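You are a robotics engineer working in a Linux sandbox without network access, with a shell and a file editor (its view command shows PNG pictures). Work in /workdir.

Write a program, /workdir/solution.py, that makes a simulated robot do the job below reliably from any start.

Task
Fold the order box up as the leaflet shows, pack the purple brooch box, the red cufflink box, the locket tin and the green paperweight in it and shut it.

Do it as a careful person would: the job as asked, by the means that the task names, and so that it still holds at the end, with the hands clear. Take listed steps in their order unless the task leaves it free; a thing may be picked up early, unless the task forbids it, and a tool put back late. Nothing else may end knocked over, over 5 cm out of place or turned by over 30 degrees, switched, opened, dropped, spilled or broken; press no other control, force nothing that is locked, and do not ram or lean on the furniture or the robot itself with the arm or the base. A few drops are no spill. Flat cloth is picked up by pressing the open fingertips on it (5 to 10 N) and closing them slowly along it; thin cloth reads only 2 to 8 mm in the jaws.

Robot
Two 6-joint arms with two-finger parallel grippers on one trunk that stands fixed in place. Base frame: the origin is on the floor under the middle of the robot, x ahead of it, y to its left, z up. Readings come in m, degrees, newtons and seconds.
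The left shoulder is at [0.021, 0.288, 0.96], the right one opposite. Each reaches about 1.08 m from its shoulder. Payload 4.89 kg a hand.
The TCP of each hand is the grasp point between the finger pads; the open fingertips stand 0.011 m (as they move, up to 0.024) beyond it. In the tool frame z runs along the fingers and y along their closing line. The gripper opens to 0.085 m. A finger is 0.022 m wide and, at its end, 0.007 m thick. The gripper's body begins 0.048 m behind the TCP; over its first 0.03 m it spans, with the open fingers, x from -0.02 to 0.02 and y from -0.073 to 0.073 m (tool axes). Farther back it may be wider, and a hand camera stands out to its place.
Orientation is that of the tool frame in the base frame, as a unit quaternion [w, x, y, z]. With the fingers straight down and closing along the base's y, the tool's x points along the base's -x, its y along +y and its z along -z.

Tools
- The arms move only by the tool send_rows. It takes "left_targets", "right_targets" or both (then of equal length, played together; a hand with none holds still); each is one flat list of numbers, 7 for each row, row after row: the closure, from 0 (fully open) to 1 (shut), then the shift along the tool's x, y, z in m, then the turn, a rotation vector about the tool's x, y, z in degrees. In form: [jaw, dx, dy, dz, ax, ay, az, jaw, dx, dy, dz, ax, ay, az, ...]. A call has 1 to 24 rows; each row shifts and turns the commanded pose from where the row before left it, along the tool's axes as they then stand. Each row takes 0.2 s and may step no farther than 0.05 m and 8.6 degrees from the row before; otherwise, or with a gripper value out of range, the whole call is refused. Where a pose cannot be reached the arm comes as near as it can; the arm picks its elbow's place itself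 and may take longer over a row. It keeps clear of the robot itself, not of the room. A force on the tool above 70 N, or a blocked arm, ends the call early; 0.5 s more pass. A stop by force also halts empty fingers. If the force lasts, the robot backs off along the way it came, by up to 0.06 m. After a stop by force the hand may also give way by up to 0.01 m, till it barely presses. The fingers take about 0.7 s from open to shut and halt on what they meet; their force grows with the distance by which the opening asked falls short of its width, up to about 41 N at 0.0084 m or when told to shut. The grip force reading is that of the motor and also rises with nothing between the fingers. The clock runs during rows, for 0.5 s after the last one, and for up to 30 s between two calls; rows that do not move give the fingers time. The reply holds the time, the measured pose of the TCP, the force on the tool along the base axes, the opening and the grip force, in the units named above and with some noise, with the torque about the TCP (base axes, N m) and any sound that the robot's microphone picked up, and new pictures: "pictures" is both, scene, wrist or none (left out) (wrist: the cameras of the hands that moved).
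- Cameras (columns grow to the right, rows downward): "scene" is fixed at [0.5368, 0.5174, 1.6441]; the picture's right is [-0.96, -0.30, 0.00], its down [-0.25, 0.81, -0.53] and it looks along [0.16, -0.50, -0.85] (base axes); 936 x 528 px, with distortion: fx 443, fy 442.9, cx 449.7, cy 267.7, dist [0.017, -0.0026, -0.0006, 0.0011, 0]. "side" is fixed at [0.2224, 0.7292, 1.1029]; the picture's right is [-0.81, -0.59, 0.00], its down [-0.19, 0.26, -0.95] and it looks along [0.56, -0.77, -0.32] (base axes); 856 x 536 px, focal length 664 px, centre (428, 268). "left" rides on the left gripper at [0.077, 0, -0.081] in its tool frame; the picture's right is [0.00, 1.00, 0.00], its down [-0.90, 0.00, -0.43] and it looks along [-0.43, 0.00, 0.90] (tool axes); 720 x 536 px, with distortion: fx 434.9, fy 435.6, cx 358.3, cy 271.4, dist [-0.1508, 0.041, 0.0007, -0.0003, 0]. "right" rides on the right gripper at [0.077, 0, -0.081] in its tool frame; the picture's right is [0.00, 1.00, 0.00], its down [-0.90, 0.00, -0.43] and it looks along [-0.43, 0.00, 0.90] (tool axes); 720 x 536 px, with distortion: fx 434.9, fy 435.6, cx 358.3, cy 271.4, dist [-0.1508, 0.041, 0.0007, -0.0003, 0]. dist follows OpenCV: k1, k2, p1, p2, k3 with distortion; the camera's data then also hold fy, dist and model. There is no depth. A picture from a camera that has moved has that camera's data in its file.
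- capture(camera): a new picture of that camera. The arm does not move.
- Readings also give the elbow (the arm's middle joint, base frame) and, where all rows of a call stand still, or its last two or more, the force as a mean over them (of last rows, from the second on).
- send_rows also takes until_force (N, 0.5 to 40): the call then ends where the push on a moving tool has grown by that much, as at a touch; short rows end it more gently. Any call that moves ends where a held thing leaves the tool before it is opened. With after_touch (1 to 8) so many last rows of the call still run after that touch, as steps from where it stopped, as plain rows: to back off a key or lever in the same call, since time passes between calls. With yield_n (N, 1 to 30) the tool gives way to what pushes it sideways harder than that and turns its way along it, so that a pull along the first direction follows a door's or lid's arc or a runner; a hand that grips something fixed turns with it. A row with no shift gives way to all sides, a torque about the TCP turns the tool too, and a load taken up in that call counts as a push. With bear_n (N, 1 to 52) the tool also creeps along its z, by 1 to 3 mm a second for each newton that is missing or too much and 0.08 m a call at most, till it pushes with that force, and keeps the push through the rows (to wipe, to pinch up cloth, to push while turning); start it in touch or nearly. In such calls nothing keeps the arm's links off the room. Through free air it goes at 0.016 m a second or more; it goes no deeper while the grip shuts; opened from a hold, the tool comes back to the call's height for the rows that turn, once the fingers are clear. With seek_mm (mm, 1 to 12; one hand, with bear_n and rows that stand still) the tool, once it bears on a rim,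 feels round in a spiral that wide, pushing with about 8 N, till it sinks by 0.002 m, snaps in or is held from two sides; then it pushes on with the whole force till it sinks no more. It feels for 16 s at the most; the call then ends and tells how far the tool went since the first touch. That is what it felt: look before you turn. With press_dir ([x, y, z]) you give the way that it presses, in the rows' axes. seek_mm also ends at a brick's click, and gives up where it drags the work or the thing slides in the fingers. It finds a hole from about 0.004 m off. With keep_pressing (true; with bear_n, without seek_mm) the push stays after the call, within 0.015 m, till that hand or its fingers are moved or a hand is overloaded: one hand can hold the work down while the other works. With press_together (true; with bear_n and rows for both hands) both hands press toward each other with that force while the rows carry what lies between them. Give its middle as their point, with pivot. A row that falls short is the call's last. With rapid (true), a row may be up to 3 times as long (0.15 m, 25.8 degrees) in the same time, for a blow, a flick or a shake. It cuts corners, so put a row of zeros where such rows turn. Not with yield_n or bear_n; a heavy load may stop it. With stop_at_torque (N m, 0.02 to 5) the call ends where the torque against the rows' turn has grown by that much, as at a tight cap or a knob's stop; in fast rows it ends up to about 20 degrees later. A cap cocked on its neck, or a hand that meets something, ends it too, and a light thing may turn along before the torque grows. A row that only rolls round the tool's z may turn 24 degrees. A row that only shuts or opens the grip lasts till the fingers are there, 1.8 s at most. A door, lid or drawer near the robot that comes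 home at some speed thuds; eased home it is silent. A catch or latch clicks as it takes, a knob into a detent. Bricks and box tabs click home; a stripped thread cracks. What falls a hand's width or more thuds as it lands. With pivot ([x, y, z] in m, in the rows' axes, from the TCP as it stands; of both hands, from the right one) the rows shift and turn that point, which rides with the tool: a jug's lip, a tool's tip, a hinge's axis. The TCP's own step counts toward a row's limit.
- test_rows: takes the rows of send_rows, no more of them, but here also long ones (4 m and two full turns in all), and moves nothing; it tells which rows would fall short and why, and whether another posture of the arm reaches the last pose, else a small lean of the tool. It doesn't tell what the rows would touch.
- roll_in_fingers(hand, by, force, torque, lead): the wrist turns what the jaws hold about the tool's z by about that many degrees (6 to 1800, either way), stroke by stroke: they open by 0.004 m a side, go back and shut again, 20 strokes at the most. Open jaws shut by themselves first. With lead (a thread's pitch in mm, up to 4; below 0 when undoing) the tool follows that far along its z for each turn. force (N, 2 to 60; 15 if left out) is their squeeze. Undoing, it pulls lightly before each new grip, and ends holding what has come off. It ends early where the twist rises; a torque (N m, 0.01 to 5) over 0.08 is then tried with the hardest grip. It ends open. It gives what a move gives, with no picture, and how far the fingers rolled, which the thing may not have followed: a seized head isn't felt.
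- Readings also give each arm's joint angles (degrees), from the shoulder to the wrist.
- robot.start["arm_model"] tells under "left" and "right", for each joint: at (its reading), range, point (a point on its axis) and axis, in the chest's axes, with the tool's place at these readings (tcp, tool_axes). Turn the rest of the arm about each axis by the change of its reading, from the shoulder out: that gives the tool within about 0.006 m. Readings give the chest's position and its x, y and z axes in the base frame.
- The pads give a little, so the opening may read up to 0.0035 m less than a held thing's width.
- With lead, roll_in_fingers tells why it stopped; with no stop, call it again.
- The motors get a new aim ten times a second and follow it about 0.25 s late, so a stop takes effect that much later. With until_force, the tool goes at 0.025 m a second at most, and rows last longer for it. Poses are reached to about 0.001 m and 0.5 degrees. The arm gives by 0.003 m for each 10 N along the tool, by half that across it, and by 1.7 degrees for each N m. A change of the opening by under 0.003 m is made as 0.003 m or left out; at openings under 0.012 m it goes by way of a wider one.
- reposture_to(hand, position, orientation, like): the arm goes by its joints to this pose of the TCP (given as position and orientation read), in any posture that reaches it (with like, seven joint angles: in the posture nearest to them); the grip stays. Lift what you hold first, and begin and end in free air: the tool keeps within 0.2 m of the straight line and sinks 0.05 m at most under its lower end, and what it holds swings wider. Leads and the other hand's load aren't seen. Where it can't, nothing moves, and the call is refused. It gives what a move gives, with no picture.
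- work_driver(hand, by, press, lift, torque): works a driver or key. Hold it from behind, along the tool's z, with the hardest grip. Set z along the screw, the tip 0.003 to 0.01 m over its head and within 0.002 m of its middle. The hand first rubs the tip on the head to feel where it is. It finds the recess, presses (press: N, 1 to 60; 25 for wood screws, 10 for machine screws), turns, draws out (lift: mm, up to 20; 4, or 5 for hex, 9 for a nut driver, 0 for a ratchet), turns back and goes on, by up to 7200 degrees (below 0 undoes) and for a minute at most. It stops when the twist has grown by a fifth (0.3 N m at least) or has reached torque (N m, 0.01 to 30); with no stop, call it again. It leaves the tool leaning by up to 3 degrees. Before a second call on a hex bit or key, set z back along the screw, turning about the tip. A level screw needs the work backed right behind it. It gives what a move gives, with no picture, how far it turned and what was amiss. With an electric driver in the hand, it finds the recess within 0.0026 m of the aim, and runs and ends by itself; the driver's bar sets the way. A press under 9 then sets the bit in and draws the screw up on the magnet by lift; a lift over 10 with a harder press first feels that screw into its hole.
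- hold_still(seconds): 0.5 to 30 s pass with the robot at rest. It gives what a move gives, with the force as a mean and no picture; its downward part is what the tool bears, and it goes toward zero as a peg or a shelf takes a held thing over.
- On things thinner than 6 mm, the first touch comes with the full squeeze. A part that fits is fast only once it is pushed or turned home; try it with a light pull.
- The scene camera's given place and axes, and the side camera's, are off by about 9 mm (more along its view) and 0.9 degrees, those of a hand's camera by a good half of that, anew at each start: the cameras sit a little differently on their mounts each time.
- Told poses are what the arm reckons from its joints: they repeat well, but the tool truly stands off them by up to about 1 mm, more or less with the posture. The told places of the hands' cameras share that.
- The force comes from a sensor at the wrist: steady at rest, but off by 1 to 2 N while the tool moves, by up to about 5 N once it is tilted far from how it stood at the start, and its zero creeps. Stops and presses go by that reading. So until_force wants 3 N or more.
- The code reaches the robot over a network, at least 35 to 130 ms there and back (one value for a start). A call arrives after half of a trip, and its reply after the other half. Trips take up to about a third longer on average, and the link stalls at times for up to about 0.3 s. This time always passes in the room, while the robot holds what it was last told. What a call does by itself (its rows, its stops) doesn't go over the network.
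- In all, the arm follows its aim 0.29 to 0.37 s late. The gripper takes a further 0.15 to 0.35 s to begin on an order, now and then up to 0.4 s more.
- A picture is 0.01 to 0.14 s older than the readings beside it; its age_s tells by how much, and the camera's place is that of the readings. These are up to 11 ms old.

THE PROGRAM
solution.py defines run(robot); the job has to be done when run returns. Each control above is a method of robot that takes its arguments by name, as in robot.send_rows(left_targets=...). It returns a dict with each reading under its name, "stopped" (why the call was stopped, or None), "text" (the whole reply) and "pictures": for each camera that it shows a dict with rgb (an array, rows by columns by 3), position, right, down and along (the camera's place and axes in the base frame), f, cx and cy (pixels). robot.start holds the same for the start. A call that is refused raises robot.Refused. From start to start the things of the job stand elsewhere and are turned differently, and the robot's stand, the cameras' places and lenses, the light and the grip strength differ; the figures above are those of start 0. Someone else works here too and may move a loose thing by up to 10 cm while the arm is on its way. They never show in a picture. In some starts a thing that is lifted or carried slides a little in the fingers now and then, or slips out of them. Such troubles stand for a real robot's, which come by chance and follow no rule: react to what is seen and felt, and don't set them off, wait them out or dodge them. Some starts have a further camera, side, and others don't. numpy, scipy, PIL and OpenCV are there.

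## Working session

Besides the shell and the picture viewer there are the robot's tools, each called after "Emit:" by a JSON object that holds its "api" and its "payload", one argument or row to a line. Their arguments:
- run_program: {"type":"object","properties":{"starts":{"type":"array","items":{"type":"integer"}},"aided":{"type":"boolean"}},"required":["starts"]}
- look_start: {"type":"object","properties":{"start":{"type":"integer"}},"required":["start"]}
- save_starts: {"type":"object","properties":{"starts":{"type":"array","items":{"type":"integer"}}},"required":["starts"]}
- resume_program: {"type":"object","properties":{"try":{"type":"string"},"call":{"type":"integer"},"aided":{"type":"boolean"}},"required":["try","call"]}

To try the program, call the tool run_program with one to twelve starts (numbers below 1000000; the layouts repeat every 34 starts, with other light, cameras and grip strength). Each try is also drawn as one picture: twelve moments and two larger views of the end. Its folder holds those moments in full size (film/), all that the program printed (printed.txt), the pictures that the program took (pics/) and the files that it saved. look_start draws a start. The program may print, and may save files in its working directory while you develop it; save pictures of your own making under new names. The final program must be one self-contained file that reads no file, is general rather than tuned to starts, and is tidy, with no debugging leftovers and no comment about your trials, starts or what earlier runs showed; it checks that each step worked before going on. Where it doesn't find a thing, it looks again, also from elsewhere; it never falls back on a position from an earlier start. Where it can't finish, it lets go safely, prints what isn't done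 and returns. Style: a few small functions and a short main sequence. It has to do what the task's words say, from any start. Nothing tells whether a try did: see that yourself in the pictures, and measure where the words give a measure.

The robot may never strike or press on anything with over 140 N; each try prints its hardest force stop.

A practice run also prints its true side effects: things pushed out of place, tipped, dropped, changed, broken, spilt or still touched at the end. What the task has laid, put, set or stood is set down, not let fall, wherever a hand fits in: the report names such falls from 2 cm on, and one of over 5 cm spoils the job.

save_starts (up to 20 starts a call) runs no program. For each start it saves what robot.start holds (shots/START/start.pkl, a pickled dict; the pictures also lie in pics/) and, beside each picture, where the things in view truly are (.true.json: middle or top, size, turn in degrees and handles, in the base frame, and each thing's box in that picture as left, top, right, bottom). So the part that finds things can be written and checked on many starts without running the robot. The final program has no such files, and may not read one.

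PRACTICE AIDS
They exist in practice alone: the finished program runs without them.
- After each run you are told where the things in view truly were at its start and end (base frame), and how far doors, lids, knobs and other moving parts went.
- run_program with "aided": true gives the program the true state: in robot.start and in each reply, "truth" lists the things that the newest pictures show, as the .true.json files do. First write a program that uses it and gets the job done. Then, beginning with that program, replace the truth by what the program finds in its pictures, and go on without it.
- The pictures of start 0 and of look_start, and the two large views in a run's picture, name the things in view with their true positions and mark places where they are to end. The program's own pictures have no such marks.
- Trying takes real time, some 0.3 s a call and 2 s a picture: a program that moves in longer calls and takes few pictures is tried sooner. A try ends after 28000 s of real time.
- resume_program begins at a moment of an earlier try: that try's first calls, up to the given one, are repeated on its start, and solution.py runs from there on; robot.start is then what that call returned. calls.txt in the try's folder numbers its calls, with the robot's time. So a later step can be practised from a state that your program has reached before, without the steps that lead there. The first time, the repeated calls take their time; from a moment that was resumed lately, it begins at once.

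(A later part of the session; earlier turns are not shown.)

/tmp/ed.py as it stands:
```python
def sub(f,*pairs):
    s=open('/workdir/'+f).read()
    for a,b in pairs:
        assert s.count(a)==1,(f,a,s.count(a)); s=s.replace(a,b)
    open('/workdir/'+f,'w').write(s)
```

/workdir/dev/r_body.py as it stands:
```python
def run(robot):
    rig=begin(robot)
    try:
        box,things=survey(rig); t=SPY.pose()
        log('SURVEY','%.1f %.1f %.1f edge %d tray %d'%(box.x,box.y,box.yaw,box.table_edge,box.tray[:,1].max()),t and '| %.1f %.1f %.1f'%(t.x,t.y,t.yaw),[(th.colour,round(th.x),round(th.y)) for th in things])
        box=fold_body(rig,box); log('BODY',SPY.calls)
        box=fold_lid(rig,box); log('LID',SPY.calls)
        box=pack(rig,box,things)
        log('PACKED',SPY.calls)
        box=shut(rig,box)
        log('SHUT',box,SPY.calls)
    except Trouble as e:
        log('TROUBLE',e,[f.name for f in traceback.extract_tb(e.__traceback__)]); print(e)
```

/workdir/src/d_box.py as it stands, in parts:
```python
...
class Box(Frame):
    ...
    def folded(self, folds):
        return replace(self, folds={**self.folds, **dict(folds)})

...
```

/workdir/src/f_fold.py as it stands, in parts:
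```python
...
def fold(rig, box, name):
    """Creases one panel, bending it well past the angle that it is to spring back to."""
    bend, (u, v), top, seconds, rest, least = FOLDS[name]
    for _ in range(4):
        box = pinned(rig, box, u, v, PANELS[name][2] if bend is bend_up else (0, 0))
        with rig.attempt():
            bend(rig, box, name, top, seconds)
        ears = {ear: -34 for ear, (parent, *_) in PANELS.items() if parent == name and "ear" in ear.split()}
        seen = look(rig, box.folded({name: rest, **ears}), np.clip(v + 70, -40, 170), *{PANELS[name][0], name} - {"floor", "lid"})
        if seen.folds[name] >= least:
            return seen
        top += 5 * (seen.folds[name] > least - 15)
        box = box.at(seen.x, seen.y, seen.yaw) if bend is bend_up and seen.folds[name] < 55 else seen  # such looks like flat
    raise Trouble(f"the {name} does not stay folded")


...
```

Emit:
{"api": "resume_program", "payload": {
  "try": "039_start45",
  "call": 128,
  "aided": true
}}

```text
start 45: the program ran to its end; ended at 521 s after 72 calls; force stops 0; side effects: none; picture: runs/049_start45/film.png
truly, at the start (base frame, m): order box middle [0.754, 0.038, 0.741], turned -7.0 degrees; purple brooch box middle [0.681, -0.35, 0.762], turned 50.0 degrees; order box inside top [0.754, 0.04, 0.743], turned -7.0 degrees; red cufflink box middle [0.808, -0.348, 0.762], turned 40.0 degrees; locket tin middle [0.743, -0.285, 0.761], turned 46.0 degrees; green paperweight middle [0.745, -0.412, 0.762], turned 46.0 degrees; order box left side middle [0.635, 0.052, 0.741], turned to 0.0 degrees (shut 90.0, open 0.0); order box left back ear middle [0.649, 0.162, 0.741], turned to 0.0 degrees (shut 90.0, open 0.0); order box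 left front ear middle [0.622, -0.059, 0.741], turned to -0.0 degrees (shut 90.0, open 0.0); brown project board middle [0.744, -0.349, 0.746], turned 46.0 degrees; order box left lid wing middle [0.672, 0.27, 0.741], turned to 0.0 degrees (shut 90.0, open 0.0); order box back wall middle [0.767, 0.149, 0.741], turned to -0.0 degrees (shut 90.0, open 0.0); order box front wall middle [0.741, -0.072, 0.741], turned to -0.0 degrees (shut 90.0, open 0.0); order box lid middle [0.779, 0.254, 0.741], turned to 0.0 degrees (shut 90.0, open 0.0); order box wall top middle [0.737, -0.1, 0.741], turned to -0.0 degrees (shut 90.0, open 0.0); order box inner wall middle [0.734, -0.127, 0.741], turned to -0.0 degrees (shut 90.0, open 0.0)
truly, at the end (base frame, m): order box middle [0.696, 0.126, 0.741], turned 0.0 degrees; purple brooch box middle [0.681, -0.35, 0.762], turned 50.0 degrees; order box inside top [0.696, 0.127, 0.743], turned 0.0 degrees; red cufflink box middle [0.808, -0.348, 0.762], turned 40.0 degrees; locket tin middle [0.743, -0.285, 0.761], turned 46.0 degrees; green paperweight middle [0.745, -0.412, 0.762], turned 46.0 degrees; order box lid flap middle [0.694, 0.389, 0.881], turned to 51.5 degrees (shut 90.0, open 0.0); order box lid middle [0.695, 0.32, 0.815], turned to 0.2 degrees (shut 90.0, open 0.0); order box right lid wing middle [0.782, 0.313, 0.832], turned to 97.7 degrees (shut 90.0, open 0.0); order box left lid wing middle [0.607, 0.312, 0.832], turned to 97.5 degrees (shut 90.0, open 0.0); order box back wall middle [0.695, 0.233, 0.755], turned to 34.2 degrees (shut 90.0, open 0.0); order box right back ear middle [0.762, 0.209, 0.765], turned to 91.3 degrees (shut 90.0, open 0.0); order box left back ear middle [0.629, 0.208, 0.765],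 turned to 90.7 degrees (shut 90.0, open 0.0); brown project board middle [0.744, -0.349, 0.746], turned 46.0 degrees; order box right side middle [0.79, 0.126, 0.766], turned to 91.4 degrees (shut 90.0, open 0.0); order box left side middle [0.602, 0.125, 0.766], turned to 91.0 degrees (shut 90.0, open 0.0)
truly, parts that move: order box left side turns from 90 (shut) to 0 (open) degrees: 0 at the start, 0 to 91.5 on the way, 91 at the end; order box left back ear turns from 90 (shut) to 0 (open) degrees: 0 at the start, 0 to 91.6 on the way, 90.7 at the end; order box left front ear turns from 90 (shut) to 0 (open) degrees: -0 at the start, -0 to 89.6 on the way, 89.6 at the end; order box left lid wing turns from 90 (shut) to 0 (open) degrees: 0 at the start, -0.2 to 163.7 on the way, 97.5 at the end; order box back wall turns from 90 (shut) to 0 (open) degrees: -0 at the start, -2 to 90.6 on the way, 34.2 at the end; order box front wall turns from 90 (shut) to 0 (open) degrees: -0 at the start, -0 to 90.4 on the way, 89.4 at the end; order box lid turns from 90 (shut) to 0 (open) degrees: 0 at the start, -0.9 to 13.8 on the way, 0.2 at the end; order box wall top turns from 90 (shut) to 0 (open) degrees: -0 at the start, -0 to 85.4 on the way, 84.7 at the end
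```

```bash
cd /workdir; grep -v "edge_grip\|bend_up" runs/049_start45/log.txt | cut -c1-210
```

```text
 340.6 #130 raise_back l tip [ -0.  399.6 226. ] err [-0.1 -0.7 -0.3] a0.3 F [0.2 0.  0.3] g0.0  
 340.6 #130 raise_back r tip [ -0.3 -82.9  80. ] err [-0.3  0.5 -0. ] a0.2 F [ 0.4 -0.8 -0.5] g29.9  
 343.6 #131 raise_back r tip [ -0.3 -82.6  21.8] err [-0.2  0.8  0.1] a0.2 F [ 0.  -0.5  0.4] g9.6  
  SNAP #132  fbe=91.9 fs=91.5 fro=89.6 inn=95.2 nbe=91.3 ns=91.5 rim=85.3
 347.6 #133 raise_back l tip [  1.2 396.9 102.5] err [ 1.2 -0.9  0.3] a0.3 F [-0.3  0.1  0.9] g0.0  
 347.6 #133 raise_back r tip [ -0.3 -94.2  20.3] err [-0.3  0.8 -0.7] a0.3 F [ 0.1 -2.7  0.6] g9.6  
 349.3 #134 raise_back l tip [  1.5 286.4  87.8] err [ 1.5 -0.8  0.2] a0.5 F [-0.6  0.1  1. ] g0.0  
  SNAP #135  fbe=91.9 fs=91.5 fro=89.5 inn=95.4 lid=-0.9 ns=91.5 rim=85.1
 353.4 #136 raise_back r tip [ -0.2 -83.5  21.5] err [-0.1 -0.3 -0.2] a0.4 F [ 0.5 -1.8  0.4] g9.6  
  SNAP #137  fbe=91.9 fs=91.5 fla=2.6 fro=90.4 inn=95.2 lid=13.8 ns=91.5 rim=85.4
 362.0 #139 raise_back l tip [ 1.9 92.8 61.8] err [1.8 1.2 1. ] a0.3 F [0.1 5.  2.5] g0.0  
  SNAP #140  bac=90.6 fbe=91.9 fs=91.5 fro=90.0 inn=95.3 lid=10.2 nbe=91.3 ns=91.5 rim=85.3
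 375.2 #142 raise_back l tip [  0.2 380.2 226.4] err [0.  0.  0.1] a0.6 F [0.  0.  0.8] g0.0  
  SNAP #143  bac=40.6 fbe=91.9 fs=91.5 fla=1.1 fro=89.6 inn=95.2 lid=2.2 nbe=91.5 ns=91.5 rim=85.3
 379.1 #144 raise_back r tip [  -0.5 -219.5  109.3] err [-0.6  0.5 -0.8] a0.1 F [ 0.1 -0.5  0.1] g60.3  
  SNAP #145  fs=91.5 fla=1.1 fro=89.4 inn=94.4 lid=2.1 ns=91.5 rim=84.7
 384.6 #146 look l tip [  0.3 196.9 238.1] err [ 0.3 -0.7  0.4] a0.5 F [-0.5  0.3  0.5] g85.0  
  BOX #147 fold_back 694.4 125.3 -0.1 mv 1.8 mis 0.001 bac=41.8 | err [0.7 1.3] -0.4 bac=40.4 ffe=89.6 fla=1.1 fro=89.4 inn=94.4 lid=2.1 nfe=89.6 rim=84.7
 387.7 #148 pinned l tip [  0.2 217.5 271.3] err [ 0.2 -0.5  0.8] a0.4 F [ 0.  -0.1  0.4] g85.0  
 387.7 #148 pinned r tip [ 13.6 138.6  74.4] err [-1.3  0.7 -0.7] a0.3 F [-0.1 -2.2  0.4] g50.5  
  BOX #149 pinned 693.7 126.9 -0.1 mv 1.8 mis 0.001 bac=42.6 | err [0.2 2.8] -0.2 bac=40.4 fbe=91.9 fs=91.5 fla=1.1 lid=2.1 nbe=91.5 ns=91.5 rim=84.7
 389.2 #150 pinned r tip [ 15.5 137.7  74.8] err [ 0.6 -0.3 -0.3] a0.1 F [ 0.4 -2.7 -0.5] g50.5  
 393.8 #151 press r tip [ 13.6 165.7   6.2] err [ 4.8  0.7 23. ] a1.3 F [ 3.5 -4.7 36.7] g52.8  
  BOX #152 pinned 694.8 125.8 -0.0 mv 1.7 mis 0.004 flo=33.4 bac=0.2 | err [1.8 1.3] -0.0 bac=34.1 fbe=91.5 fs=91.5 fla=1.1 inn=94.4 nbe=90.8 ns=91.5
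 424.7 #159 look l tip [  0.4 218.  271.1] err [ 0.3 -0.   0.6] a0.4 F [-0.3 -0.3  0.3] g85.0  
  BOX #160 fold 695.4 125.8 -0.2 mv 0.9 mis 0.003 flo=33.5 bac=0.3 nw=110.0 | err [0.4 1.3] -0.2 bac=34.1 fbe=91.5 fs=91.4 fla=1.1 inn=94.4 nbe=90.8 ns=91.4 nw=97.6
 427.8 #162 pinned r tip [-15.3 138.   74.9] err [-0.3 -0.  -0.1] a0.1 F [ 0.  -2.1  0.1] g49.9  
  BOX #163 pinned 694.3 124.9 -0.1 mv 1.5 mis 0.002 flo=33.6 bac=0.5 | err [0.3 0.5] -0.1 bac=34.0 fbe=91.4 fs=91.4 fro=89.4 inn=94.4 nbe=90.8 ns=91.4 nw=97.6 rim=84.7
 429.4 #164 pinned r tip [-14.6 137.9  74.8] err [ 0.4 -0.  -0.2] a0.2 F [ 0.3 -2.   0. ] g49.9  
 434.1 #165 press r tip [-13.9 164.9   6.3] err [-1.1 -0.  23.1] a1.0 F [ -9.9 -10.1  39.8] g53.1  
  BOX #166 pinned 694.3 125.2 -0.2 mv 0.4 mis 0.002 flo=34.1 bac=0.3 | err [0.3 0.7] -0.2 bac=34.0 fbe=91.4 fs=91.4 fla=1.1 inn=94.4 nbe=90.8 ns=91.4 nw=97.6
 464.5 #173 look l tip [ -1.7 218.1 271.6] err [-1.8  0.1  1.1] a0.2 F [ 0.  -0.2  0.4] g85.0  
  BOX #174 fold 694.1 126.7 -0.3 mv 1.9 mis 0.002 flo=36.6 bac=0.0 fw=97.7 | err [0.1 1.2] -0.3 bac=34.0 fbe=91.4 fs=91.4 fw=97.8 fla=1.1 inn=94.4 nbe=90.7 ns=91.4 nw=97.5
 468.6 #176 pinned r tip [ -0.2 148.1  75.4] err [-0.2  0.1  0.3] a0.4 F [-0.4 -1.9  0. ] g50.5  
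  BOX #177 pinned 695.0 125.8 -0.1 mv 1.8 mis 0.002 flo=34.1 bac=0.3 | err [1.  0.4] -0.1 bac=34.0 fbe=91.4 fs=91.4 fw=97.8 inn=94.4 nbe=90.7 ns=91.4 nw=97.5 rim=84.7
 470.3 #178 pinned r tip [ -0.1 148.1  75.3] err [-0.1  0.1  0.2] a0.2 F [-0.2 -2.3 -0.2] g50.5  
 475.0 #179 press r tip [ -0.3 175.7   6.3] err [ 1.6 -3.6 23.1] a0.4 F [ -7.1 -18.4  38.5] g53.1  
  BOX #180 pinned 694.6 126.9 -0.3 mv 1.6 mis 0.002 flo=34.9 bac=0.0 | err [-0.4  1.4] -0.5 bac=34.0 fbe=91.4 fs=91.4 fw=97.8 fla=1.1 inn=94.4 nbe=90.7 ns=91.4 nw=97.5
 501.2 #188 look l tip [ -0.8 217.3 271.5] err [-0.8 -0.7  1. ] a0.3 F [-0.2  0.1  0.4] g85.0  
  BOX #189 fold 694.7 127.3 -0.4 mv 0.6 mis 0.002 flo=36.5 bac=0.4 fla=50.3 | err [-0.3  0.8] -0.4 bac=34.0 fbe=91.4 fs=91.4 fw=97.8 fla=51.5 inn=94.4 nbe=90.7 ns=91.4 nw=97.5
 505.3 #191 righted r tip [ -0.7 138.   74.4] err [-0.7 -0.1 -0.6] a0.2 F [-0.1 -2.1  0.3] g49.6  
 509.3 #192 righted r tip [ -72.3 -458.   199.6] err [-0.4 -0.4 -0.4] a0.3 F [ 0.  -0.7  0. ] g0.0  
 510.8 #193 look l tip [ -0.4 157.4 239.1] err [-0.4 -0.3  1.4] a0.4 F [-0.4  0.7  1.2] g85.0  
  BOX #194 righted 696.0 126.8 -0.0 mv 2.3 mis 0.001 flo=34.7 bac=1.0
 514.3 #195 righted l tip [-95.   44.7  55.3] err [-0.5  0.4 -0.6] a0.1 F [-0.4  0.4  1.3] g2.9  
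  SNAP #196  bac=34.0 fbe=91.4 fs=91.4 fro=89.4 inn=94.4 nbe=90.7 ns=91.0 nw=97.5 rim=84.7
 518.7 #197 righted l tip [-95.   20.9  74.1] err [-0.4  0.9 -0.9] a0.2 F [0.1 0.3 0.1] g36.0  
  SNAP #198  bac=34.2 fbe=91.3 fs=91.4 fro=89.4 inn=94.4 nbe=90.7 ns=91.0 nw=97.5 rim=84.7
 520.9 #199 look l tip [ -0.5 158.5 237.5] err [-0.4  0.9 -0.2] a0.2 F [-0.6 -0.5  0.9] g85.0  
  BOX #200 righted 696.9 127.4 -0.1 mv 1.2 mis 0.014 flo=0.1 bac=34.1 | err [1.3 1.7] -0.4 bac=34.2 fbe=91.3 fs=91.4 fw=97.7 fla=51.5 nbe=90.7 ns=91.0 nw=97.5
LID 200
```

```bash
cd /workdir; cat dev/ov.py; ls runs/049_start45/pics | tail -8
```

```text
"""overlay of the box estimate on pictures: ov.py run call..."""
import sys; sys.path.insert(0,'/workdir/dev')
from data import *
def shots(d):
    S=pickle.load(open(d+'/states.pkl','rb')); C=[int(f.split('_')[-2]) for f in sorted(glob.glob(d+'/truth_*'))]
    P=[p for p in pics(d) if p['camera'] in HANDS]; P=P[len(P)-len(C):]; out={}
    for c,p in zip(C,P):
        s=S[max([k for k in S if k<=c])]; p['hands']=[q for h in HANDS for q in hand_shape(Way(*s['aim'][h]))[:2+(h!=p['camera'])]]
        T={t['name'].replace('order box ',''):t for t in json.load(open(glob.glob(d+'/truth_%03d_*'%c)[0]))}
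        p['rgb']=np.clip(p['rgb']*s.get('gain',{}).get(p['camera'],1),0,255).astype(np.uint8); out[c]=remounted(p,s['mount'][p['camera']]),s,T
    return out
def draw(p,body):
    p=segmented(p,body.colour); im=(255*(p['rgb']/255.)**0.7).astype(np.uint8); inside=silhouette(p,body); band=cv2.dilate(inside,np.ones((41,41),np.uint8))-inside
    im[(inside&p['ground'])>0]=(255,0,0); im[(band&p['mask'])>0]=(255,255,0)
    for part in body.parts(p['position']): cv2.polylines(im,[project(p,part).round().astype(np.int32)],True,(255,0,255),1)
    return im[:,:,::-1]
def sheet(ims,cols=3,sc=.6):
    ims=[cv2.resize(i,None,fx=sc,fy=sc,interpolation=cv2.INTER_AREA) for i in ims]
    while len(ims)%cols: ims.append(ims[0]*0)
    cv2.imwrite('/tmp/s.png',np.vstack([np.hstack(ims[i:i+cols]) for i in range(0,len(ims),cols)]))
if __name__=='__main__':
    Z=shots(glob.glob('/workdir/runs/%s*'%sys.argv[1])[0])
    sheet([draw(Z[int(c)][0],Box(**{k:v for k,v in Z[int(c)][1]['box'].items() if k!='tray_end'})) for c in sys.argv[2:]])
233_left.json
233_left.png
235_scene.json
235_scene.png
237_scene.json
237_scene.png
239_left.json
239_left.png
```

```bash
cd /workdir; python3 dev/ov.py 049 147 149 160 174 194 200
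```

```text
Traceback (most recent call last):
  File "/workdir/dev/ov.py", line 23, in <module>
    sheet([draw(Z[int(c)][0],Box(**{k:v for k,v in Z[int(c)][1]['box'].items() if k!='tray_end'})) for c in sys.argv[2:]])
                ~^^^^^^^^
KeyError: 149
```

View /tmp/s.png

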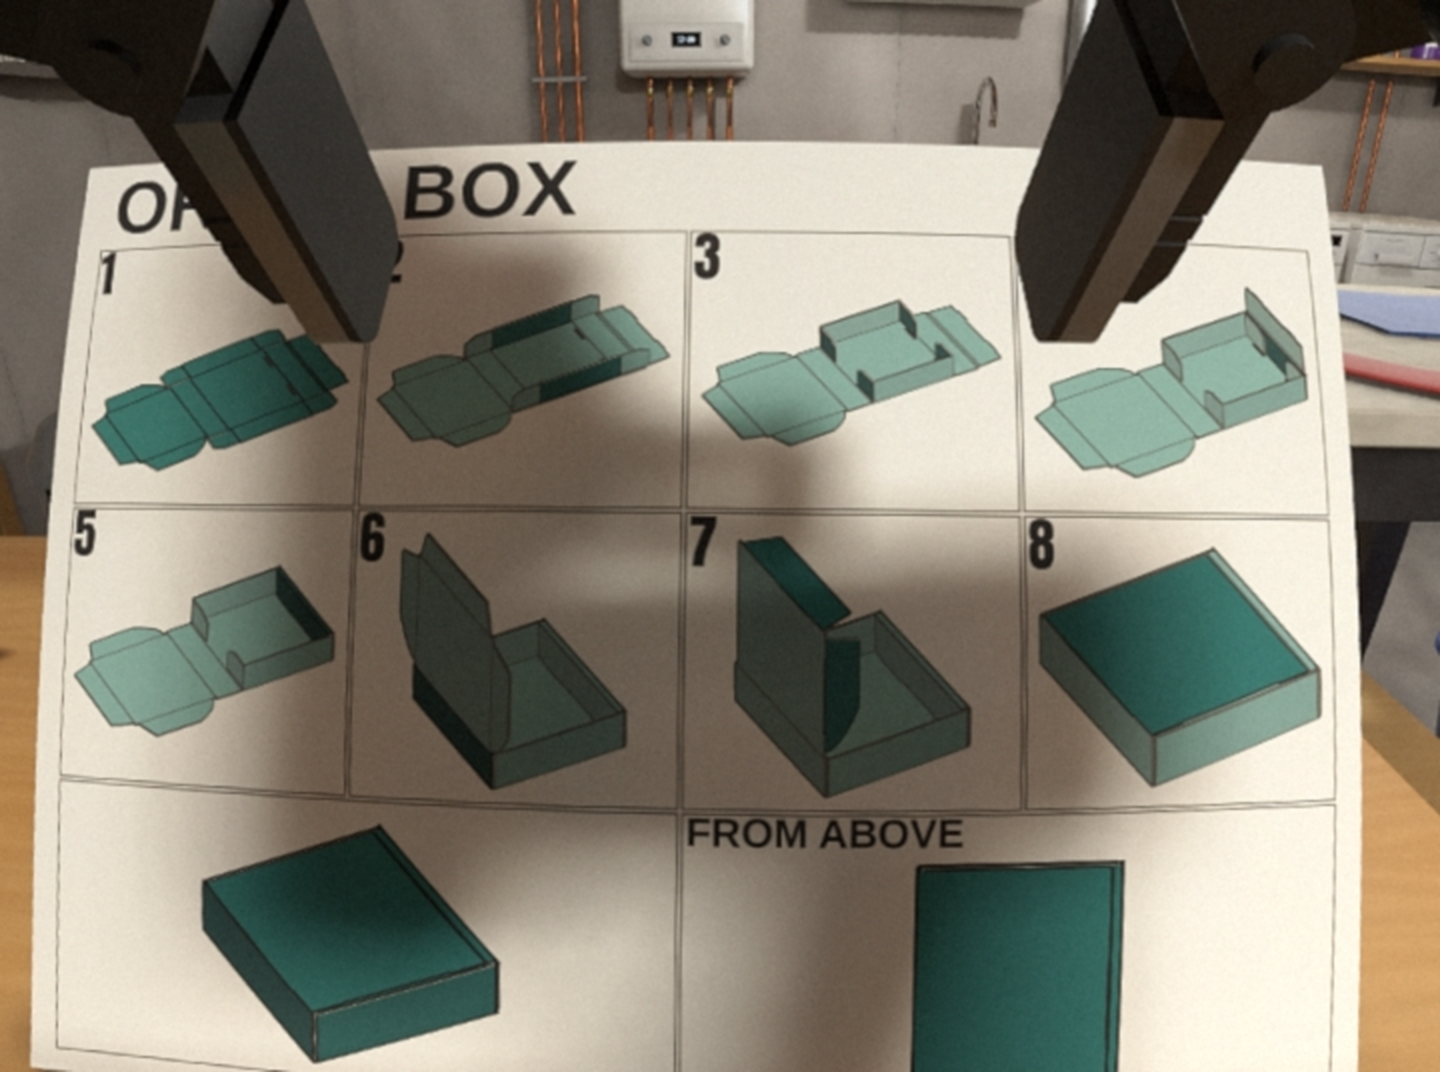

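```bash
cd /workdir; sed -i "s#sorted(glob.glob(d+'/truth_\*'))\]#sorted(glob.glob(d+'/truth_*')) if f.endswith(('left.json','right.json'))]#" dev/ov.py; python3 dev/ov.py 049 147 149 160 174 194 200 && echo ok
```

```text
ok
```

View /tmp/s.png

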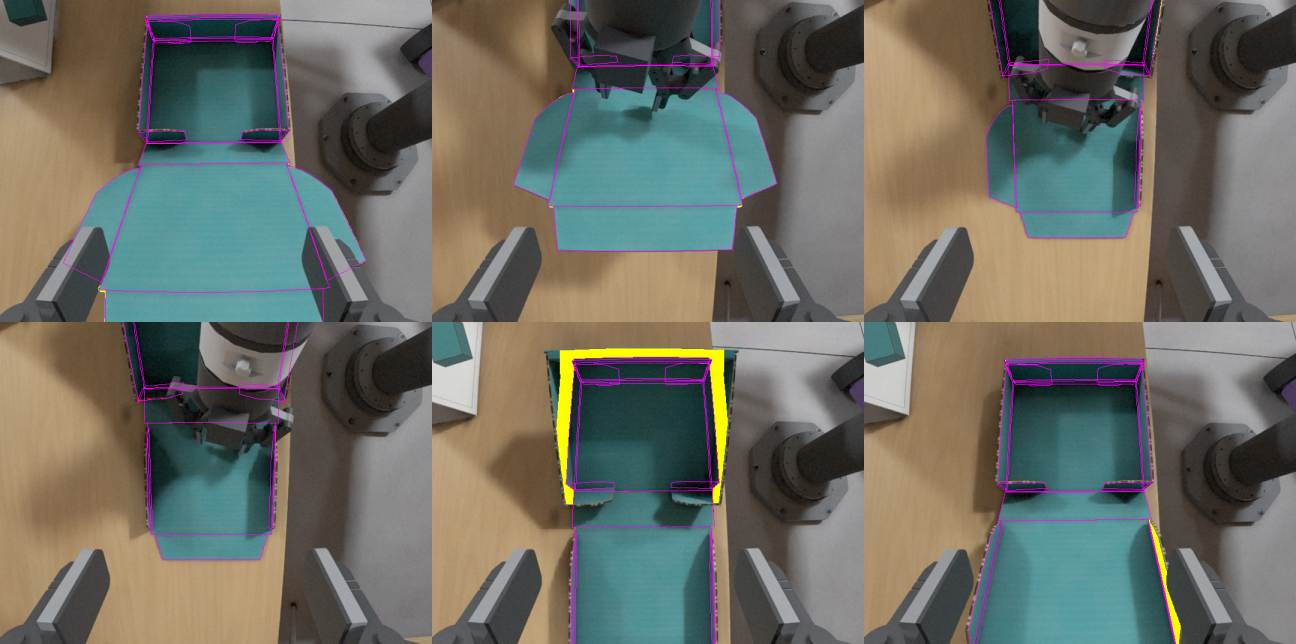

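```bash
cd /workdir; python3 - <<'P'
import sys; sys.path.insert(0,'/tmp')
from ed import sub
sub('src/f_fold.py',
('''        if seen.folds[name] >= least:
            return seen
''','''        if seen.folds[name] >= least:
            return seen.folded({name: min(seen.folds[name], rest + 2)})  # the outline does not show more
'''))
P
dev/mk r_body.py
```

```text
(no output)
```

Emit:
{"api": "run_program", "payload": {
  "starts": [176,184,186,192],
  "aided": true
}}

```text
start 176: the program ran to its end; ended at 730 s after 292 calls; force stops 0; side effects: none; picture: runs/050_start176/film.png
truly, at the start (base frame, m): order box middle [0.806, 0.273, 0.741], turned -22.0 degrees; purple brooch box middle [0.895, -0.174, 0.762], turned -118.0 degrees; order box inside top [0.807, 0.275, 0.743], turned -22.0 degrees; red cufflink box middle [0.771, -0.203, 0.762], turned -128.0 degrees; locket tin middle [0.848, -0.25, 0.761], turned -122.0 degrees; green paperweight middle [0.818, -0.126, 0.762], turned -122.0 degrees; order box left front ear middle [0.654, 0.213, 0.741], turned to -0.0 degrees (shut 90.0, open 0.0); brown project board middle [0.833, -0.188, 0.746], turned -122.0 degrees; order box left side middle [0.695, 0.317, 0.741], turned to 0.0 degrees (shut 90.0, open 0.0); order box wall top middle [0.755, 0.144, 0.741], turned to -0.0 degrees (shut 90.0, open 0.0); order box front wall middle [0.765, 0.17, 0.741], turned to -0.0 degrees (shut 90.0, open 0.0); order box inner wall middle [0.745, 0.119, 0.741], turned to -0.0 degrees (shut 90.0, open 0.0); order box left back ear middle [0.736, 0.42, 0.741], turned to 0.0 degrees (shut 90.0, open 0.0)
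truly, at the end (base frame, m): order box middle [0.74, 0.043, 0.741], turned -1.0 degrees; purple brooch box middle [0.71, 0.078, 0.753], turned -91.0 degrees; order box inside top [0.74, 0.044, 0.743], turned -1.0 degrees; red cufflink box middle [0.708, 0.016, 0.753], turned -91.0 degrees; locket tin middle [0.776, 0.014, 0.752], turned -105.0 degrees; green paperweight middle [0.776, 0.076, 0.753], turned -105.0 degrees; order box left lid wing middle [0.652, 0.048, 0.771], turned to 96.1 degrees (shut 90.0, open 0.0); order box left side middle [0.646, 0.045, 0.766], turned to 91.0 degrees (shut 90.0, open 0.0); order box left back ear middle [0.675, 0.127, 0.765], turned to 89.5 degrees (shut 90.0, open 0.0); order box left front ear middle [0.674, -0.039, 0.765], turned to 89.6 degrees (shut 90.0, open 0.0); order box lid middle [0.74, 0.05, 0.79], turned to 92.6 degrees (shut 90.0, open 0.0); order box wall top middle [0.739, -0.041, 0.791], turned to 84.3 degrees (shut 90.0, open 0.0); order box lid flap middle [0.739, -0.032, 0.77], turned to 87.0 degrees (shut 90.0, open 0.0); order box inner wall middle [0.739, -0.037, 0.767], turned to 94.8 degrees (shut 90.0, open 0.0); order box back wall middle [0.742, 0.13, 0.766], turned to 87.4 degrees (shut 90.0, open 0.0); order box front wall middle [0.739, -0.044, 0.766], turned to 89.4 degrees (shut 90.0, open 0.0)
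truly, parts that move: order box left front ear turns from 90 (shut) to 0 (open) degrees: -0 at the start, -62.3 to 159.4 on the way, 89.6 at the end; order box left side turns from 90 (shut) to 0 (open) degrees: 0 at the start, 0 to 155.8 on the way, 91 at the end; order box wall top turns from 90 (shut) to 0 (open) degrees: -0 at the start, -0.2 to 98.2 on the way, 84.3 at the end; order box front wall turns from 90 (shut) to 0 (open) degrees: -0 at the start, -0.2 to 90.5 on the way, 89.4 at the end; order box inner wall turns from 90 (shut) to 0 (open) degrees: -0 at the start, -0 to 106.3 on the way, 94.8 at the end; order box left back ear turns from 90 (shut) to 0 (open) degrees: 0 at the start, -62.3 to 160.4 on the way, 89.5 at the end; order box left lid wing turns from 90 (shut) to 0 (open) degrees: 0 at the start, -0.3 to 161.7 on the way, 96.1 at the end; order box back wall turns from 90 (shut) to 0 (open) degrees: -0 at the start, -0.3 to 90.6 on the way, 87.4 at the end

start 184: the program ran to its end; ended at 714 s after 278 calls; force stops 0; side effects: none; picture: runs/050_start184/film.png
truly, at the start (base frame, m): order box middle [0.817, 0.225, 0.741], turned -36.0 degrees; purple brooch box middle [0.813, -0.105, 0.762], turned -90.0 degrees; order box inside top [0.818, 0.226, 0.743], turned -36.0 degrees; red cufflink box middle [0.717, -0.188, 0.762], turned -100.0 degrees; locket tin middle [0.807, -0.194, 0.761], turned -94.0 degrees; green paperweight middle [0.723, -0.099, 0.762], turned -94.0 degrees; order box left side middle [0.72, 0.295, 0.741], turned to 0.0 degrees (shut 90.0, open 0.0); order box left front ear middle [0.654, 0.204, 0.741], turned to -0.0 degrees (shut 90.0, open 0.0); order box left back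 ear middle [0.786, 0.384, 0.741], turned to 0.0 degrees (shut 90.0, open 0.0); brown project board middle [0.765, -0.147, 0.746], turned -94.0 degrees; order box front wall middle [0.751, 0.135, 0.741], turned to -0.0 degrees (shut 90.0, open 0.0); order box wall top middle [0.735, 0.112, 0.741], turned to -0.0 degrees (shut 90.0, open 0.0); order box inner wall middle [0.718, 0.09, 0.741], turned to -0.0 degrees (shut 90.0, open 0.0); order box back wall middle [0.882, 0.315, 0.741], turned to -0.0 degrees (shut 90.0, open 0.0); order box left lid wing middle [0.858, 0.467, 0.741], turned to 0.0 degrees (shut 90.0, open 0.0); order box lid middle [0.945, 0.4, 0.741], turned to 0.0 degrees (shut 90.0, open 0.0)
truly, at the end (base frame, m): order box middle [0.692, 0.061, 0.741], turned 0.0 degrees; purple brooch box middle [0.657, 0.096, 0.753], turned -89.0 degrees; order box inside top [0.692, 0.062, 0.743], turned 0.0 degrees; red cufflink box middle [0.659, 0.033, 0.753], turned -90.0 degrees; locket tin middle [0.724, 0.033, 0.752], turned -80.0 degrees; green paperweight middle [0.723, 0.097, 0.753], turned -80.0 degrees; order box left lid wing middle [0.604, 0.064, 0.772], turned to 97.3 degrees (shut 90.0, open 0.0); order box left side middle [0.597, 0.06, 0.766], turned to 90.3 degrees (shut 90.0, open 0.0); order box left back ear middle [0.624, 0.144, 0.766], turned to 89.5 degrees (shut 90.0, open 0.0); order box left front ear middle [0.627, -0.023, 0.766], turned to 89.6 degrees (shut 90.0, open 0.0); order box lid middle [0.692, 0.068, 0.79], turned to 92.5 degrees (shut 90.0, open 0.0); order box wall top middle [0.692, -0.023, 0.791], turned to 84.5 degrees (shut 90.0, open 0.0); order box lid flap middle [0.692, -0.014, 0.77], turned to 87.1 degrees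 (shut 90.0, open 0.0); order box inner wall middle [0.692, -0.019, 0.767], turned to 94.6 degrees (shut 90.0, open 0.0); order box back wall middle [0.691, 0.148, 0.766], turned to 87.4 degrees (shut 90.0, open 0.0); order box front wall middle [0.692, -0.026, 0.766], turned to 89.4 degrees (shut 90.0, open 0.0)
truly, parts that move: order box left side turns from 90 (shut) to 0 (open) degrees: 0 at the start, 0 to 157.5 on the way, 90.3 at the end; order box left front ear turns from 90 (shut) to 0 (open) degrees: -0 at the start, -67.8 to 161 on the way, 89.6 at the end; order box left back ear turns from 90 (shut) to 0 (open) degrees: 0 at the start, -67.7 to 163.4 on the way, 89.5 at the end; order box front wall turns from 90 (shut) to 0 (open) degrees: -0 at the start, -0.4 to 90.5 on the way, 89.4 at the end; order box wall top turns from 90 (shut) to 0 (open) degrees: -0 at the start, -0.4 to 98.3 on the way, 84.5 at the end; order box inner wall turns from 90 (shut) to 0 (open) degrees: -0 at the start, -0 to 106.9 on the way, 94.6 at the end; order box back wall turns from 90 (shut) to 0 (open) degrees: -0 at the start, -0.1 to 90.5 on the way, 87.4 at the end; order box left lid wing turns from 90 (shut) to 0 (open) degrees: 0 at the start, -0.3 to 163.9 on the way, 97.3 at the end

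start 186: the program ran to its end; ended at 719 s after 283 calls; force stops 0; side effects: none; picture: runs/050_start186/film.png
truly, at the start (base frame, m): order box middle [0.777, 0.275, 0.741], turned 5.0 degrees; purple brooch box middle [0.762, -0.03, 0.762], turned -85.0 degrees; order box inside top [0.777, 0.276, 0.743], turned 5.0 degrees; red cufflink box middle [0.674, -0.122, 0.762], turned -95.0 degrees; locket tin middle [0.764, -0.12, 0.761], turned -89.0 degrees; green paperweight middle [0.672, -0.032, 0.762], turned -89.0 degrees; brown project board middle [0.718, -0.076, 0.746], turned -89.0 degrees; order box left side middle [0.658, 0.264, 0.741], turned to 0.0 degrees (shut 90.0, open 0.0); order box left back ear middle [0.648, 0.374, 0.741], turned to 0.0 degrees (shut 90.0, open 0.0); order box back wall middle [0.767, 0.386, 0.741], turned to -0.0 degrees (shut 90.0, open 0.0); order box left lid wing middle [0.648, 0.484, 0.741], turned to 0.0 degrees (shut 90.0, open 0.0); order box left front ear middle [0.669, 0.152, 0.741], turned to -0.0 degrees (shut 90.0, open 0.0); order box lid middle [0.757, 0.491, 0.741], turned to 0.0 degrees (shut 90.0, open 0.0); order box front wall middle [0.787, 0.164, 0.741], turned to -0.0 degrees (shut 90.0, open 0.0); order box wall top middle [0.79, 0.136, 0.741], turned to -0.0 degrees (shut 90.0, open 0.0); order box right side middle [0.896, 0.286, 0.741], turned to 0.0 degrees (shut 90.0, open 0.0)
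truly, at the end (base frame, m): order box middle [0.691, 0.125, 0.741], turned 0.0 degrees; purple brooch box middle [0.657, 0.161, 0.753], turned -90.0 degrees; order box inside top [0.691, 0.127, 0.743], turned 0.0 degrees; red cufflink box middle [0.658, 0.099, 0.753], turned -90.0 degrees; locket tin middle [0.727, 0.098, 0.752], turned -74.0 degrees; green paperweight middle [0.724, 0.16, 0.753], turned -73.0 degrees; order box left lid wing middle [0.603, 0.129, 0.771], turned to 97.1 degrees (shut 90.0, open 0.0); order box left side middle [0.597, 0.125, 0.766], turned to 91.3 degrees (shut 90.0, open 0.0); order box left back ear middle [0.625, 0.209, 0.765], turned to 89.5 degrees (shut 90.0, open 0.0); order box left front ear middle [0.626, 0.042, 0.765], turned to 89.6 degrees (shut 90.0, open 0.0); order box lid middle [0.691, 0.132, 0.79], turned to 93.0 degrees (shut 90.0, open 0.0); order box wall top middle [0.691, 0.042, 0.791], turned to 83.9 degrees (shut 90.0, open 0.0); order box lid flap middle [0.691, 0.05, 0.769], turned to 86.7 degrees (shut 90.0, open 0.0); order box inner wall middle [0.691, 0.046, 0.767], turned to 95.2 degrees (shut 90.0, open 0.0); order box back wall middle [0.691, 0.213, 0.766], turned to 87.5 degrees (shut 90.0, open 0.0); order box front wall middle [0.691, 0.038, 0.766], turned to 89.4 degrees (shut 90.0, open 0.0)
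truly, parts that move: order box left side turns from 90 (shut) to 0 (open) degrees: 0 at the start, -0.1 to 156 on the way, 91.3 at the end; order box left back ear turns from 90 (shut) to 0 (open) degrees: 0 at the start, -62.9 to 162.8 on the way, 89.5 at the end; order box back wall turns from 90 (shut) to 0 (open) degrees: -0 at the start, -0 to 90.5 on the way, 87.5 at the end; order box left lid wing turns from 90 (shut) to 0 (open) degrees: 0 at the start, -0.1 to 163.5 on the way, 97.1 at the end; order box left front ear turns from 90 (shut) to 0 (open) degrees: -0 at the start, -63 to 161.1 on the way, 89.6 at the end; order box lid turns from 90 (shut) to 0 (open) degrees: 0 at the start, -0.9 to 93 on the way, 93 at the end; order box front wall turns from 90 (shut) to 0 (open) degrees: -0 at the start, -0.3 to 90.5 on the way, 89.4 at the end; order box wall top turns from 90 (shut) to 0 (open) degrees: -0 at the start, -0.3 to 98.8 on the way, 83.9 at the end

start 192: the program ran to its end; ended at 777 s after 297 calls; force stops 0; side effects: none; picture: runs/050_start192/film.png
truly, at the start (base frame, m): order box middle [0.799, 0.35, 0.741], turned -33.0 degrees; purple brooch box middle [0.773, 0.024, 0.762], turned -2.0 degrees; order box inside top [0.8, 0.352, 0.743], turned -33.0 degrees; red cufflink box middle [0.852, -0.075, 0.762], turned -12.0 degrees; locket tin middle [0.862, 0.014, 0.761], turned -6.0 degrees; green paperweight middle [0.763, -0.065, 0.762], turned -6.0 degrees; order box left front ear middle [0.638, 0.321, 0.741], turned to -0.0 degrees (shut 90.0, open 0.0); order box left side middle [0.699, 0.415, 0.741], turned to 0.0 degrees (shut 90.0, open 0.0); order box inner wall middle [0.709, 0.211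, 0.741], turned to -0.0 degrees (shut 90.0, open 0.0); order box wall top middle [0.724, 0.234, 0.741], turned to -0.0 degrees (shut 90.0, open 0.0); order box front wall middle [0.739, 0.257, 0.741], turned to -0.0 degrees (shut 90.0, open 0.0); brown project board middle [0.813, -0.026, 0.746], turned -6.0 degrees; order box left back ear middle [0.759, 0.508, 0.741], turned to 0.0 degrees (shut 90.0, open 0.0); order box back wall middle [0.86, 0.444, 0.741], turned to -0.0 degrees (shut 90.0, open 0.0)
truly, at the end (base frame, m): order box middle [0.678, 0.188, 0.741], turned 2.0 degrees; purple brooch box middle [0.641, 0.222, 0.753], turned 2.0 degrees; order box inside top [0.678, 0.189, 0.743], turned 2.0 degrees; red cufflink box middle [0.646, 0.159, 0.753], turned 92.0 degrees; locket tin middle [0.712, 0.162, 0.752], turned 16.0 degrees; green paperweight middle [0.707, 0.225, 0.753], turned 11.0 degrees; order box left lid wing middle [0.59, 0.189, 0.771], turned to 96.5 degrees (shut 90.0, open 0.0); order box left side middle [0.584, 0.184, 0.766], turned to 90.3 degrees (shut 90.0, open 0.0); order box left back ear middle [0.608, 0.269, 0.766], turned to 89.4 degrees (shut 90.0, open 0.0); order box left front ear middle [0.616, 0.102, 0.766], turned to 89.6 degrees (shut 90.0, open 0.0); order box lid middle [0.678, 0.195, 0.79], turned to 92.9 degrees (shut 90.0, open 0.0); order box wall top middle [0.681, 0.104, 0.791], turned to 82.4 degrees (shut 90.0, open 0.0); order box lid flap middle [0.681, 0.112, 0.769], turned to 86.8 degrees (shut 90.0, open 0.0); order box inner wall middle [0.681, 0.108, 0.767], turned to 96.7 degrees (shut 90.0, open 0.0); order box back wall middle [0.675, 0.275, 0.766], turned to 87.5 degrees (shut 90.0, open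 0.0); order box front wall middle [0.681, 0.101, 0.766], turned to 89.5 degrees (shut 90.0, open 0.0)
truly, parts that move: order box left front ear turns from 90 (shut) to 0 (open) degrees: -0 at the start, -63.5 to 160.2 on the way, 89.6 at the end; order box left side turns from 90 (shut) to 0 (open) degrees: 0 at the start, 0 to 156.1 on the way, 90.3 at the end; order box inner wall turns from 90 (shut) to 0 (open) degrees: -0 at the start, -0 to 109.5 on the way, 96.7 at the end; order box wall top turns from 90 (shut) to 0 (open) degrees: -0 at the start, -0.3 to 98.6 on the way, 82.4 at the end; order box front wall turns from 90 (shut) to 0 (open) degrees: -0 at the start, -0.3 to 90.5 on the way, 89.5 at the end; order box left back ear turns from 90 (shut) to 0 (open) degrees: 0 at the start, -63.4 to 164.2 on the way, 89.4 at the end; order box back wall turns from 90 (shut) to 0 (open) degrees: -0 at the start, -0.4 to 90.6 on the way, 87.5 at the end; order box left lid wing turns from 90 (shut) to 0 (open) degrees: 0 at the start, -2.6 to 162.1 on the way, 96.5 at the end
```

```bash
cd /workdir; dev/sm
```

```text
050_start176: edge 634 ns=92 @740,214 ns=89 fs=92 fs=81 fbe=92 nbe=92 ns=80 fs=78 ffe=90 nfe=90 ns=80 ns=92 fs=89 fro=87 BODY 133 @740,44 ns=91 bac=40 bac=42 flo=27 bac=0 flo=26 bac=0 nw=96 flo=29 bac=0 flo=33 bac=0 flo=31 bac=0 fw=97 flo=31 bac=0 flo=34 bac=-0 flo=33 bac=0 fla=50 flo=34 bac=0 flo=0 bac=34 LID 203 P bac=34 R bac=34 S bac=34 G G? G bac=34 PACKED 270 bac=34 bac=86 lid=93 SHUT | mis 0.009 err 2.4
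050_start184: edge 584 ns=93 @689,189 ns=90 fs=92 fs=82 fbe=92 ns=80 nbe=92 fs=80 ffe=89 nfe=90 ns=80 ns=90 fs=91 fro=87 BODY 134 @690,60 ns=90 bac=41 bac=45 flo=34 bac=0 flo=34 bac=0 nw=99 flo=0 bac=34 flo=34 bac=0 flo=37 bac=-0 fw=97 flo=0 bac=35 flo=36 bac=-0 flo=35 bac=-0 fla=56 flo=-0 bac=31 LID 201 P bac=31 R bac=30 S bac=31 G bac=31 PACKED 256 bac=30 bac=87 lid=93 SHUT | mis 0.015 err 2.6
050_start186: edge 585 @696,243 MOVED#21(17.0) ns=92 fs=92 fs=81 fbe=92 ns=81 nbe=92 fs=79 ffe=89 nfe=90 ns=80 ns=91 fs=91 fro=87 BODY 130 @691,128 ns=91 bac=42 bac=44 flo=33 bac=0 flo=33 bac=0 nw=98 flo=25 bac=1 flo=34 bac=0 flo=36 bac=-0 fw=97 flo=-0 bac=39 flo=34 bac=-0 flo=36 bac=0 fla=50 flo=-0 bac=38 LID 196 P bac=39 R bac=39 S bac=39 G G G bac=39 PACKED 261 bac=39 bac=87 lid=92 SHUT | mis 0.010 err 2.2
050_start192: edge 631 @727,327 MOVED#21(16.0) @707,311 ns=92 @687,290 ns=89 fs=94 fs=83 fbe=92 ns=80 nbe=92 ffe=90 fs=80 ns=79 nfe=90 ns=90 fs=91 fro=88 BODY 141 @677,186 ns=90 bac=41 bac=42 flo=33 bac=0 flo=32 bac=0 nw=98 flo=32 bac=0 flo=34 bac=0 flo=34 bac=0 fw=97 flo=34 bac=1 flo=36 bac=0 flo=35 bac=1 fla=49 flo=34 bac=1 flo=-0 bac=35 LID 211 P bac=34 R bac=34 S bac=34 G G bac=34 PACKED 275 bac=34 bac=86 lid=93 SHUT | mis 0.008 err 2.5
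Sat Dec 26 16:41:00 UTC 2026
```

```bash
cd /workdir; sed -n '/^BODY/,/^LID/p' runs/050_start184/log.txt | grep "BOX\|press\|righted" | cut -c1-200; for r in 176 186 192; do grep "THING.*green" runs/050_start$r/log.txt | cut -c1-160; echo; done
```

```text
  BOX #141 placed 690.1 60.7 0.3 mv 1.8 mis 0.002 ns=90.5 | err [-0.7  0.6] 0.2 fbe=90.1 ffe=89.6 fs=91.5 fro=89.5 inn=95.0 nbe=92.4 nfe=89.6 ns=90.4 rim=84.2
  BOX #153 fold_back 689.7 61.1 0.2 mv 0.8 mis 0.015 bac=41.9 | err [-0.3  0.1] -0.5 ffe=89.6 fla=1.1 fro=89.4 inn=94.6 lid=5.0 nfe=89.6 rim=84.5
  BOX #155 pinned 690.4 62.4 0.7 mv 2.8 mis 0.002 bac=45.2 | err [0.1 1.8] 0.4 bac=40.4 fbe=90.0 fs=91.5 fla=1.1 lid=5.0 nbe=92.3 ns=90.4 rim=84.5
 428.8 #157 press r tip [ 13.4 166.2   6.3] err [ 4.5  1.4 22.6] a1.6 F [ 1.6 -2.6 38.9] g55.2  
  BOX #158 pinned 690.2 61.4 0.6 mv 1.4 mis 0.003 flo=34.5 bac=0.4 | err [-0.3 -0. ] 0.3 bac=34.2 fbe=89.6 fs=91.4 fla=1.1 inn=94.6 lid=1.5 nbe=91.8 ns=90.4
  BOX #167 fold 690.8 61.2 0.6 mv 0.8 mis 0.003 flo=34.6 bac=0.7 nw=99.4 | err [ 0.8 -0.3] 0.6 bac=34.2 fbe=89.5 fs=91.4 fla=1.1 inn=94.6 lid=1.4 nbe=91.8 ns=90.4 nw=97.7
  BOX #170 pinned 690.3 61.2 0.5 mv 0.9 mis 0.002 flo=0.0 bac=34.1 | err [-0.   0.6] 0.2 bac=31.9 fbe=89.5 fs=91.4 fla=1.1 lid=2.2 nbe=91.8 ns=90.4 nw=97.7 rim=84.5
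 470.6 #172 press r tip [-13.2 165.3   6.1] err [-0.4  0.5 22.3] a1.2 F [-9.1 -6.1 40.6] g56.0  
  BOX #173 pinned 689.9 62.0 0.4 mv 1.1 mis 0.004 flo=34.2 bac=0.1 | err [-0.7  0.5] 0.1 bac=32.5 fbe=89.5 fs=91.4 fla=1.1 inn=94.6 lid=1.4 nbe=91.8 ns=90.4 nw=97.7
  BOX #181 fold 689.6 62.7 0.3 mv 0.8 mis 0.004 flo=37.0 bac=-0.2 fw=97.6 | err [-0.9  1.2] 0.0 bac=32.6 fbe=89.5 fs=91.4 fw=97.3 fla=1.1 inn=94.6 lid=1.4 nbe=91.7 ns=90.4 nw=97.7
  BOX #184 pinned 690.6 61.7 0.6 mv 2.0 mis 0.002 flo=0.0 bac=35.2 | err [0.  0.9] 0.2 bac=32.9 fbe=89.5 fs=91.4 fw=97.2 fla=1.1 lid=2.5 nbe=91.7 ns=90.4 nw=97.7 rim=84.5
 511.6 #186 press r tip [  0.2 176.4   6. ] err [ 2.2 -2.6 22. ] a0.5 F [ -5.7 -10.6  39.3] g57.5  
  BOX #187 pinned 690.0 62.8 0.3 mv 1.8 mis 0.002 flo=36.2 bac=-0.1 | err [-1.5  1.3] -0.2 bac=33.2 fbe=89.4 fs=91.4 fw=97.2 fla=1.1 inn=94.6 lid=1.4 nbe=91.7 ns=90.4 nw=97.7
  BOX #196 fold 690.4 65.1 0.3 mv 2.3 mis 0.004 flo=35.9 bac=-0.0 fla=56.1 | err [-1.2  2.6] 0.0 bac=33.2 fbe=89.4 fs=91.4 fw=97.2 fla=51.2 inn=94.6 lid=1.4 nbe=91.7 ns=90.4 nw=97.7
 541.5 #198 righted r tip [  0.3 137.5  75. ] err [ 0.3 -0.5 -0.1] a0.2 F [-1.4 -1.   0.9] g50.0  
 545.0 #199 righted r tip [ -73.7 -394.5  199.6] err [-1.1  0.  -0.4] a0.6 F [-0.2  0.   0. ] g0.0  
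  BOX #201 righted 690.8 61.0 0.6 mv 4.7 mis 0.001 flo=-0.2 bac=31.5 | err [-0.5 -0.3] 0.3 bac=29.8 fbe=89.4 fs=91.4 fw=97.2 fla=51.2 lid=2.1 nbe=91.7 ns=90.4 nw=97.7
  THING #17 find green 820.0 -128.3 0.1 | true [ 818. -126.   22.] -122.0 0
  THING #245 unpacked green None | true [ 818. -126.   22.] -122.0 0
  THING #247 close_look green 819.2 -125.7 -1.1 | true [ 818. -126.   22.] -122.0 0
  THING #253 unpacked green None | true [ 790. -203.   22.] -122.0 0
  THING #255 close_look green None | true [ 790. -203.   22.] -122.0 0
  THING #257 find green 791.3 -205.4 -2.3 | true [ 790. -203.   22.] -122.0 0
  THING #259 close_look green 790.4 -201.5 -2.1 | true [ 790. -203.   22.] -122.0 0
  THING #270 unpacked green 776.7 79.7 -1.2 | true [776.  79.  13.] -105.0 0

  THING #17 find green 671.4 -31.0 0.8 | true [672. -32.  22.] -89.0 0
  THING #238 unpacked green None | true [672. -32.  22.] -89.0 0
  THING #240 close_look green 673.2 -30.9 0.3 | true [672. -32.  22.] -89.0 0
  THING #246 unpacked green None | true [ 685. -127.   22.] -87.0 0
  THING #248 close_look green 686.5 -128.1 -0.6 | true [ 685. -127.   22.] -87.0 0
  THING #250 close_look green 686.3 -125.6 0.3 | true [ 685. -127.   22.] -87.0 0
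  THING #261 unpacked green 724.6 162.0 -0.7 | true [723. 161.  13.] -73.0 0

  THING #17 find green 763.8 -65.4 -2.1 | true [763. -65.  22.] -6.0 0
  THING #253 unpacked green None | true [763. -65.  22.] -6.0 0
  THING #255 close_look green 764.9 -65.4 -2.0 | true [763. -65.  22.] -6.0 0
  THING #262 unpacked green None | true [762. -65.  22.] -7.0 0
  THING #264 close_look green 763.6 -65.1 -0.7 | true [762. -65.  22.] -7.0 0
  THING #275 unpacked green 708.8 225.2 2.5 | true [708. 225.  13.] 11.0 0
```

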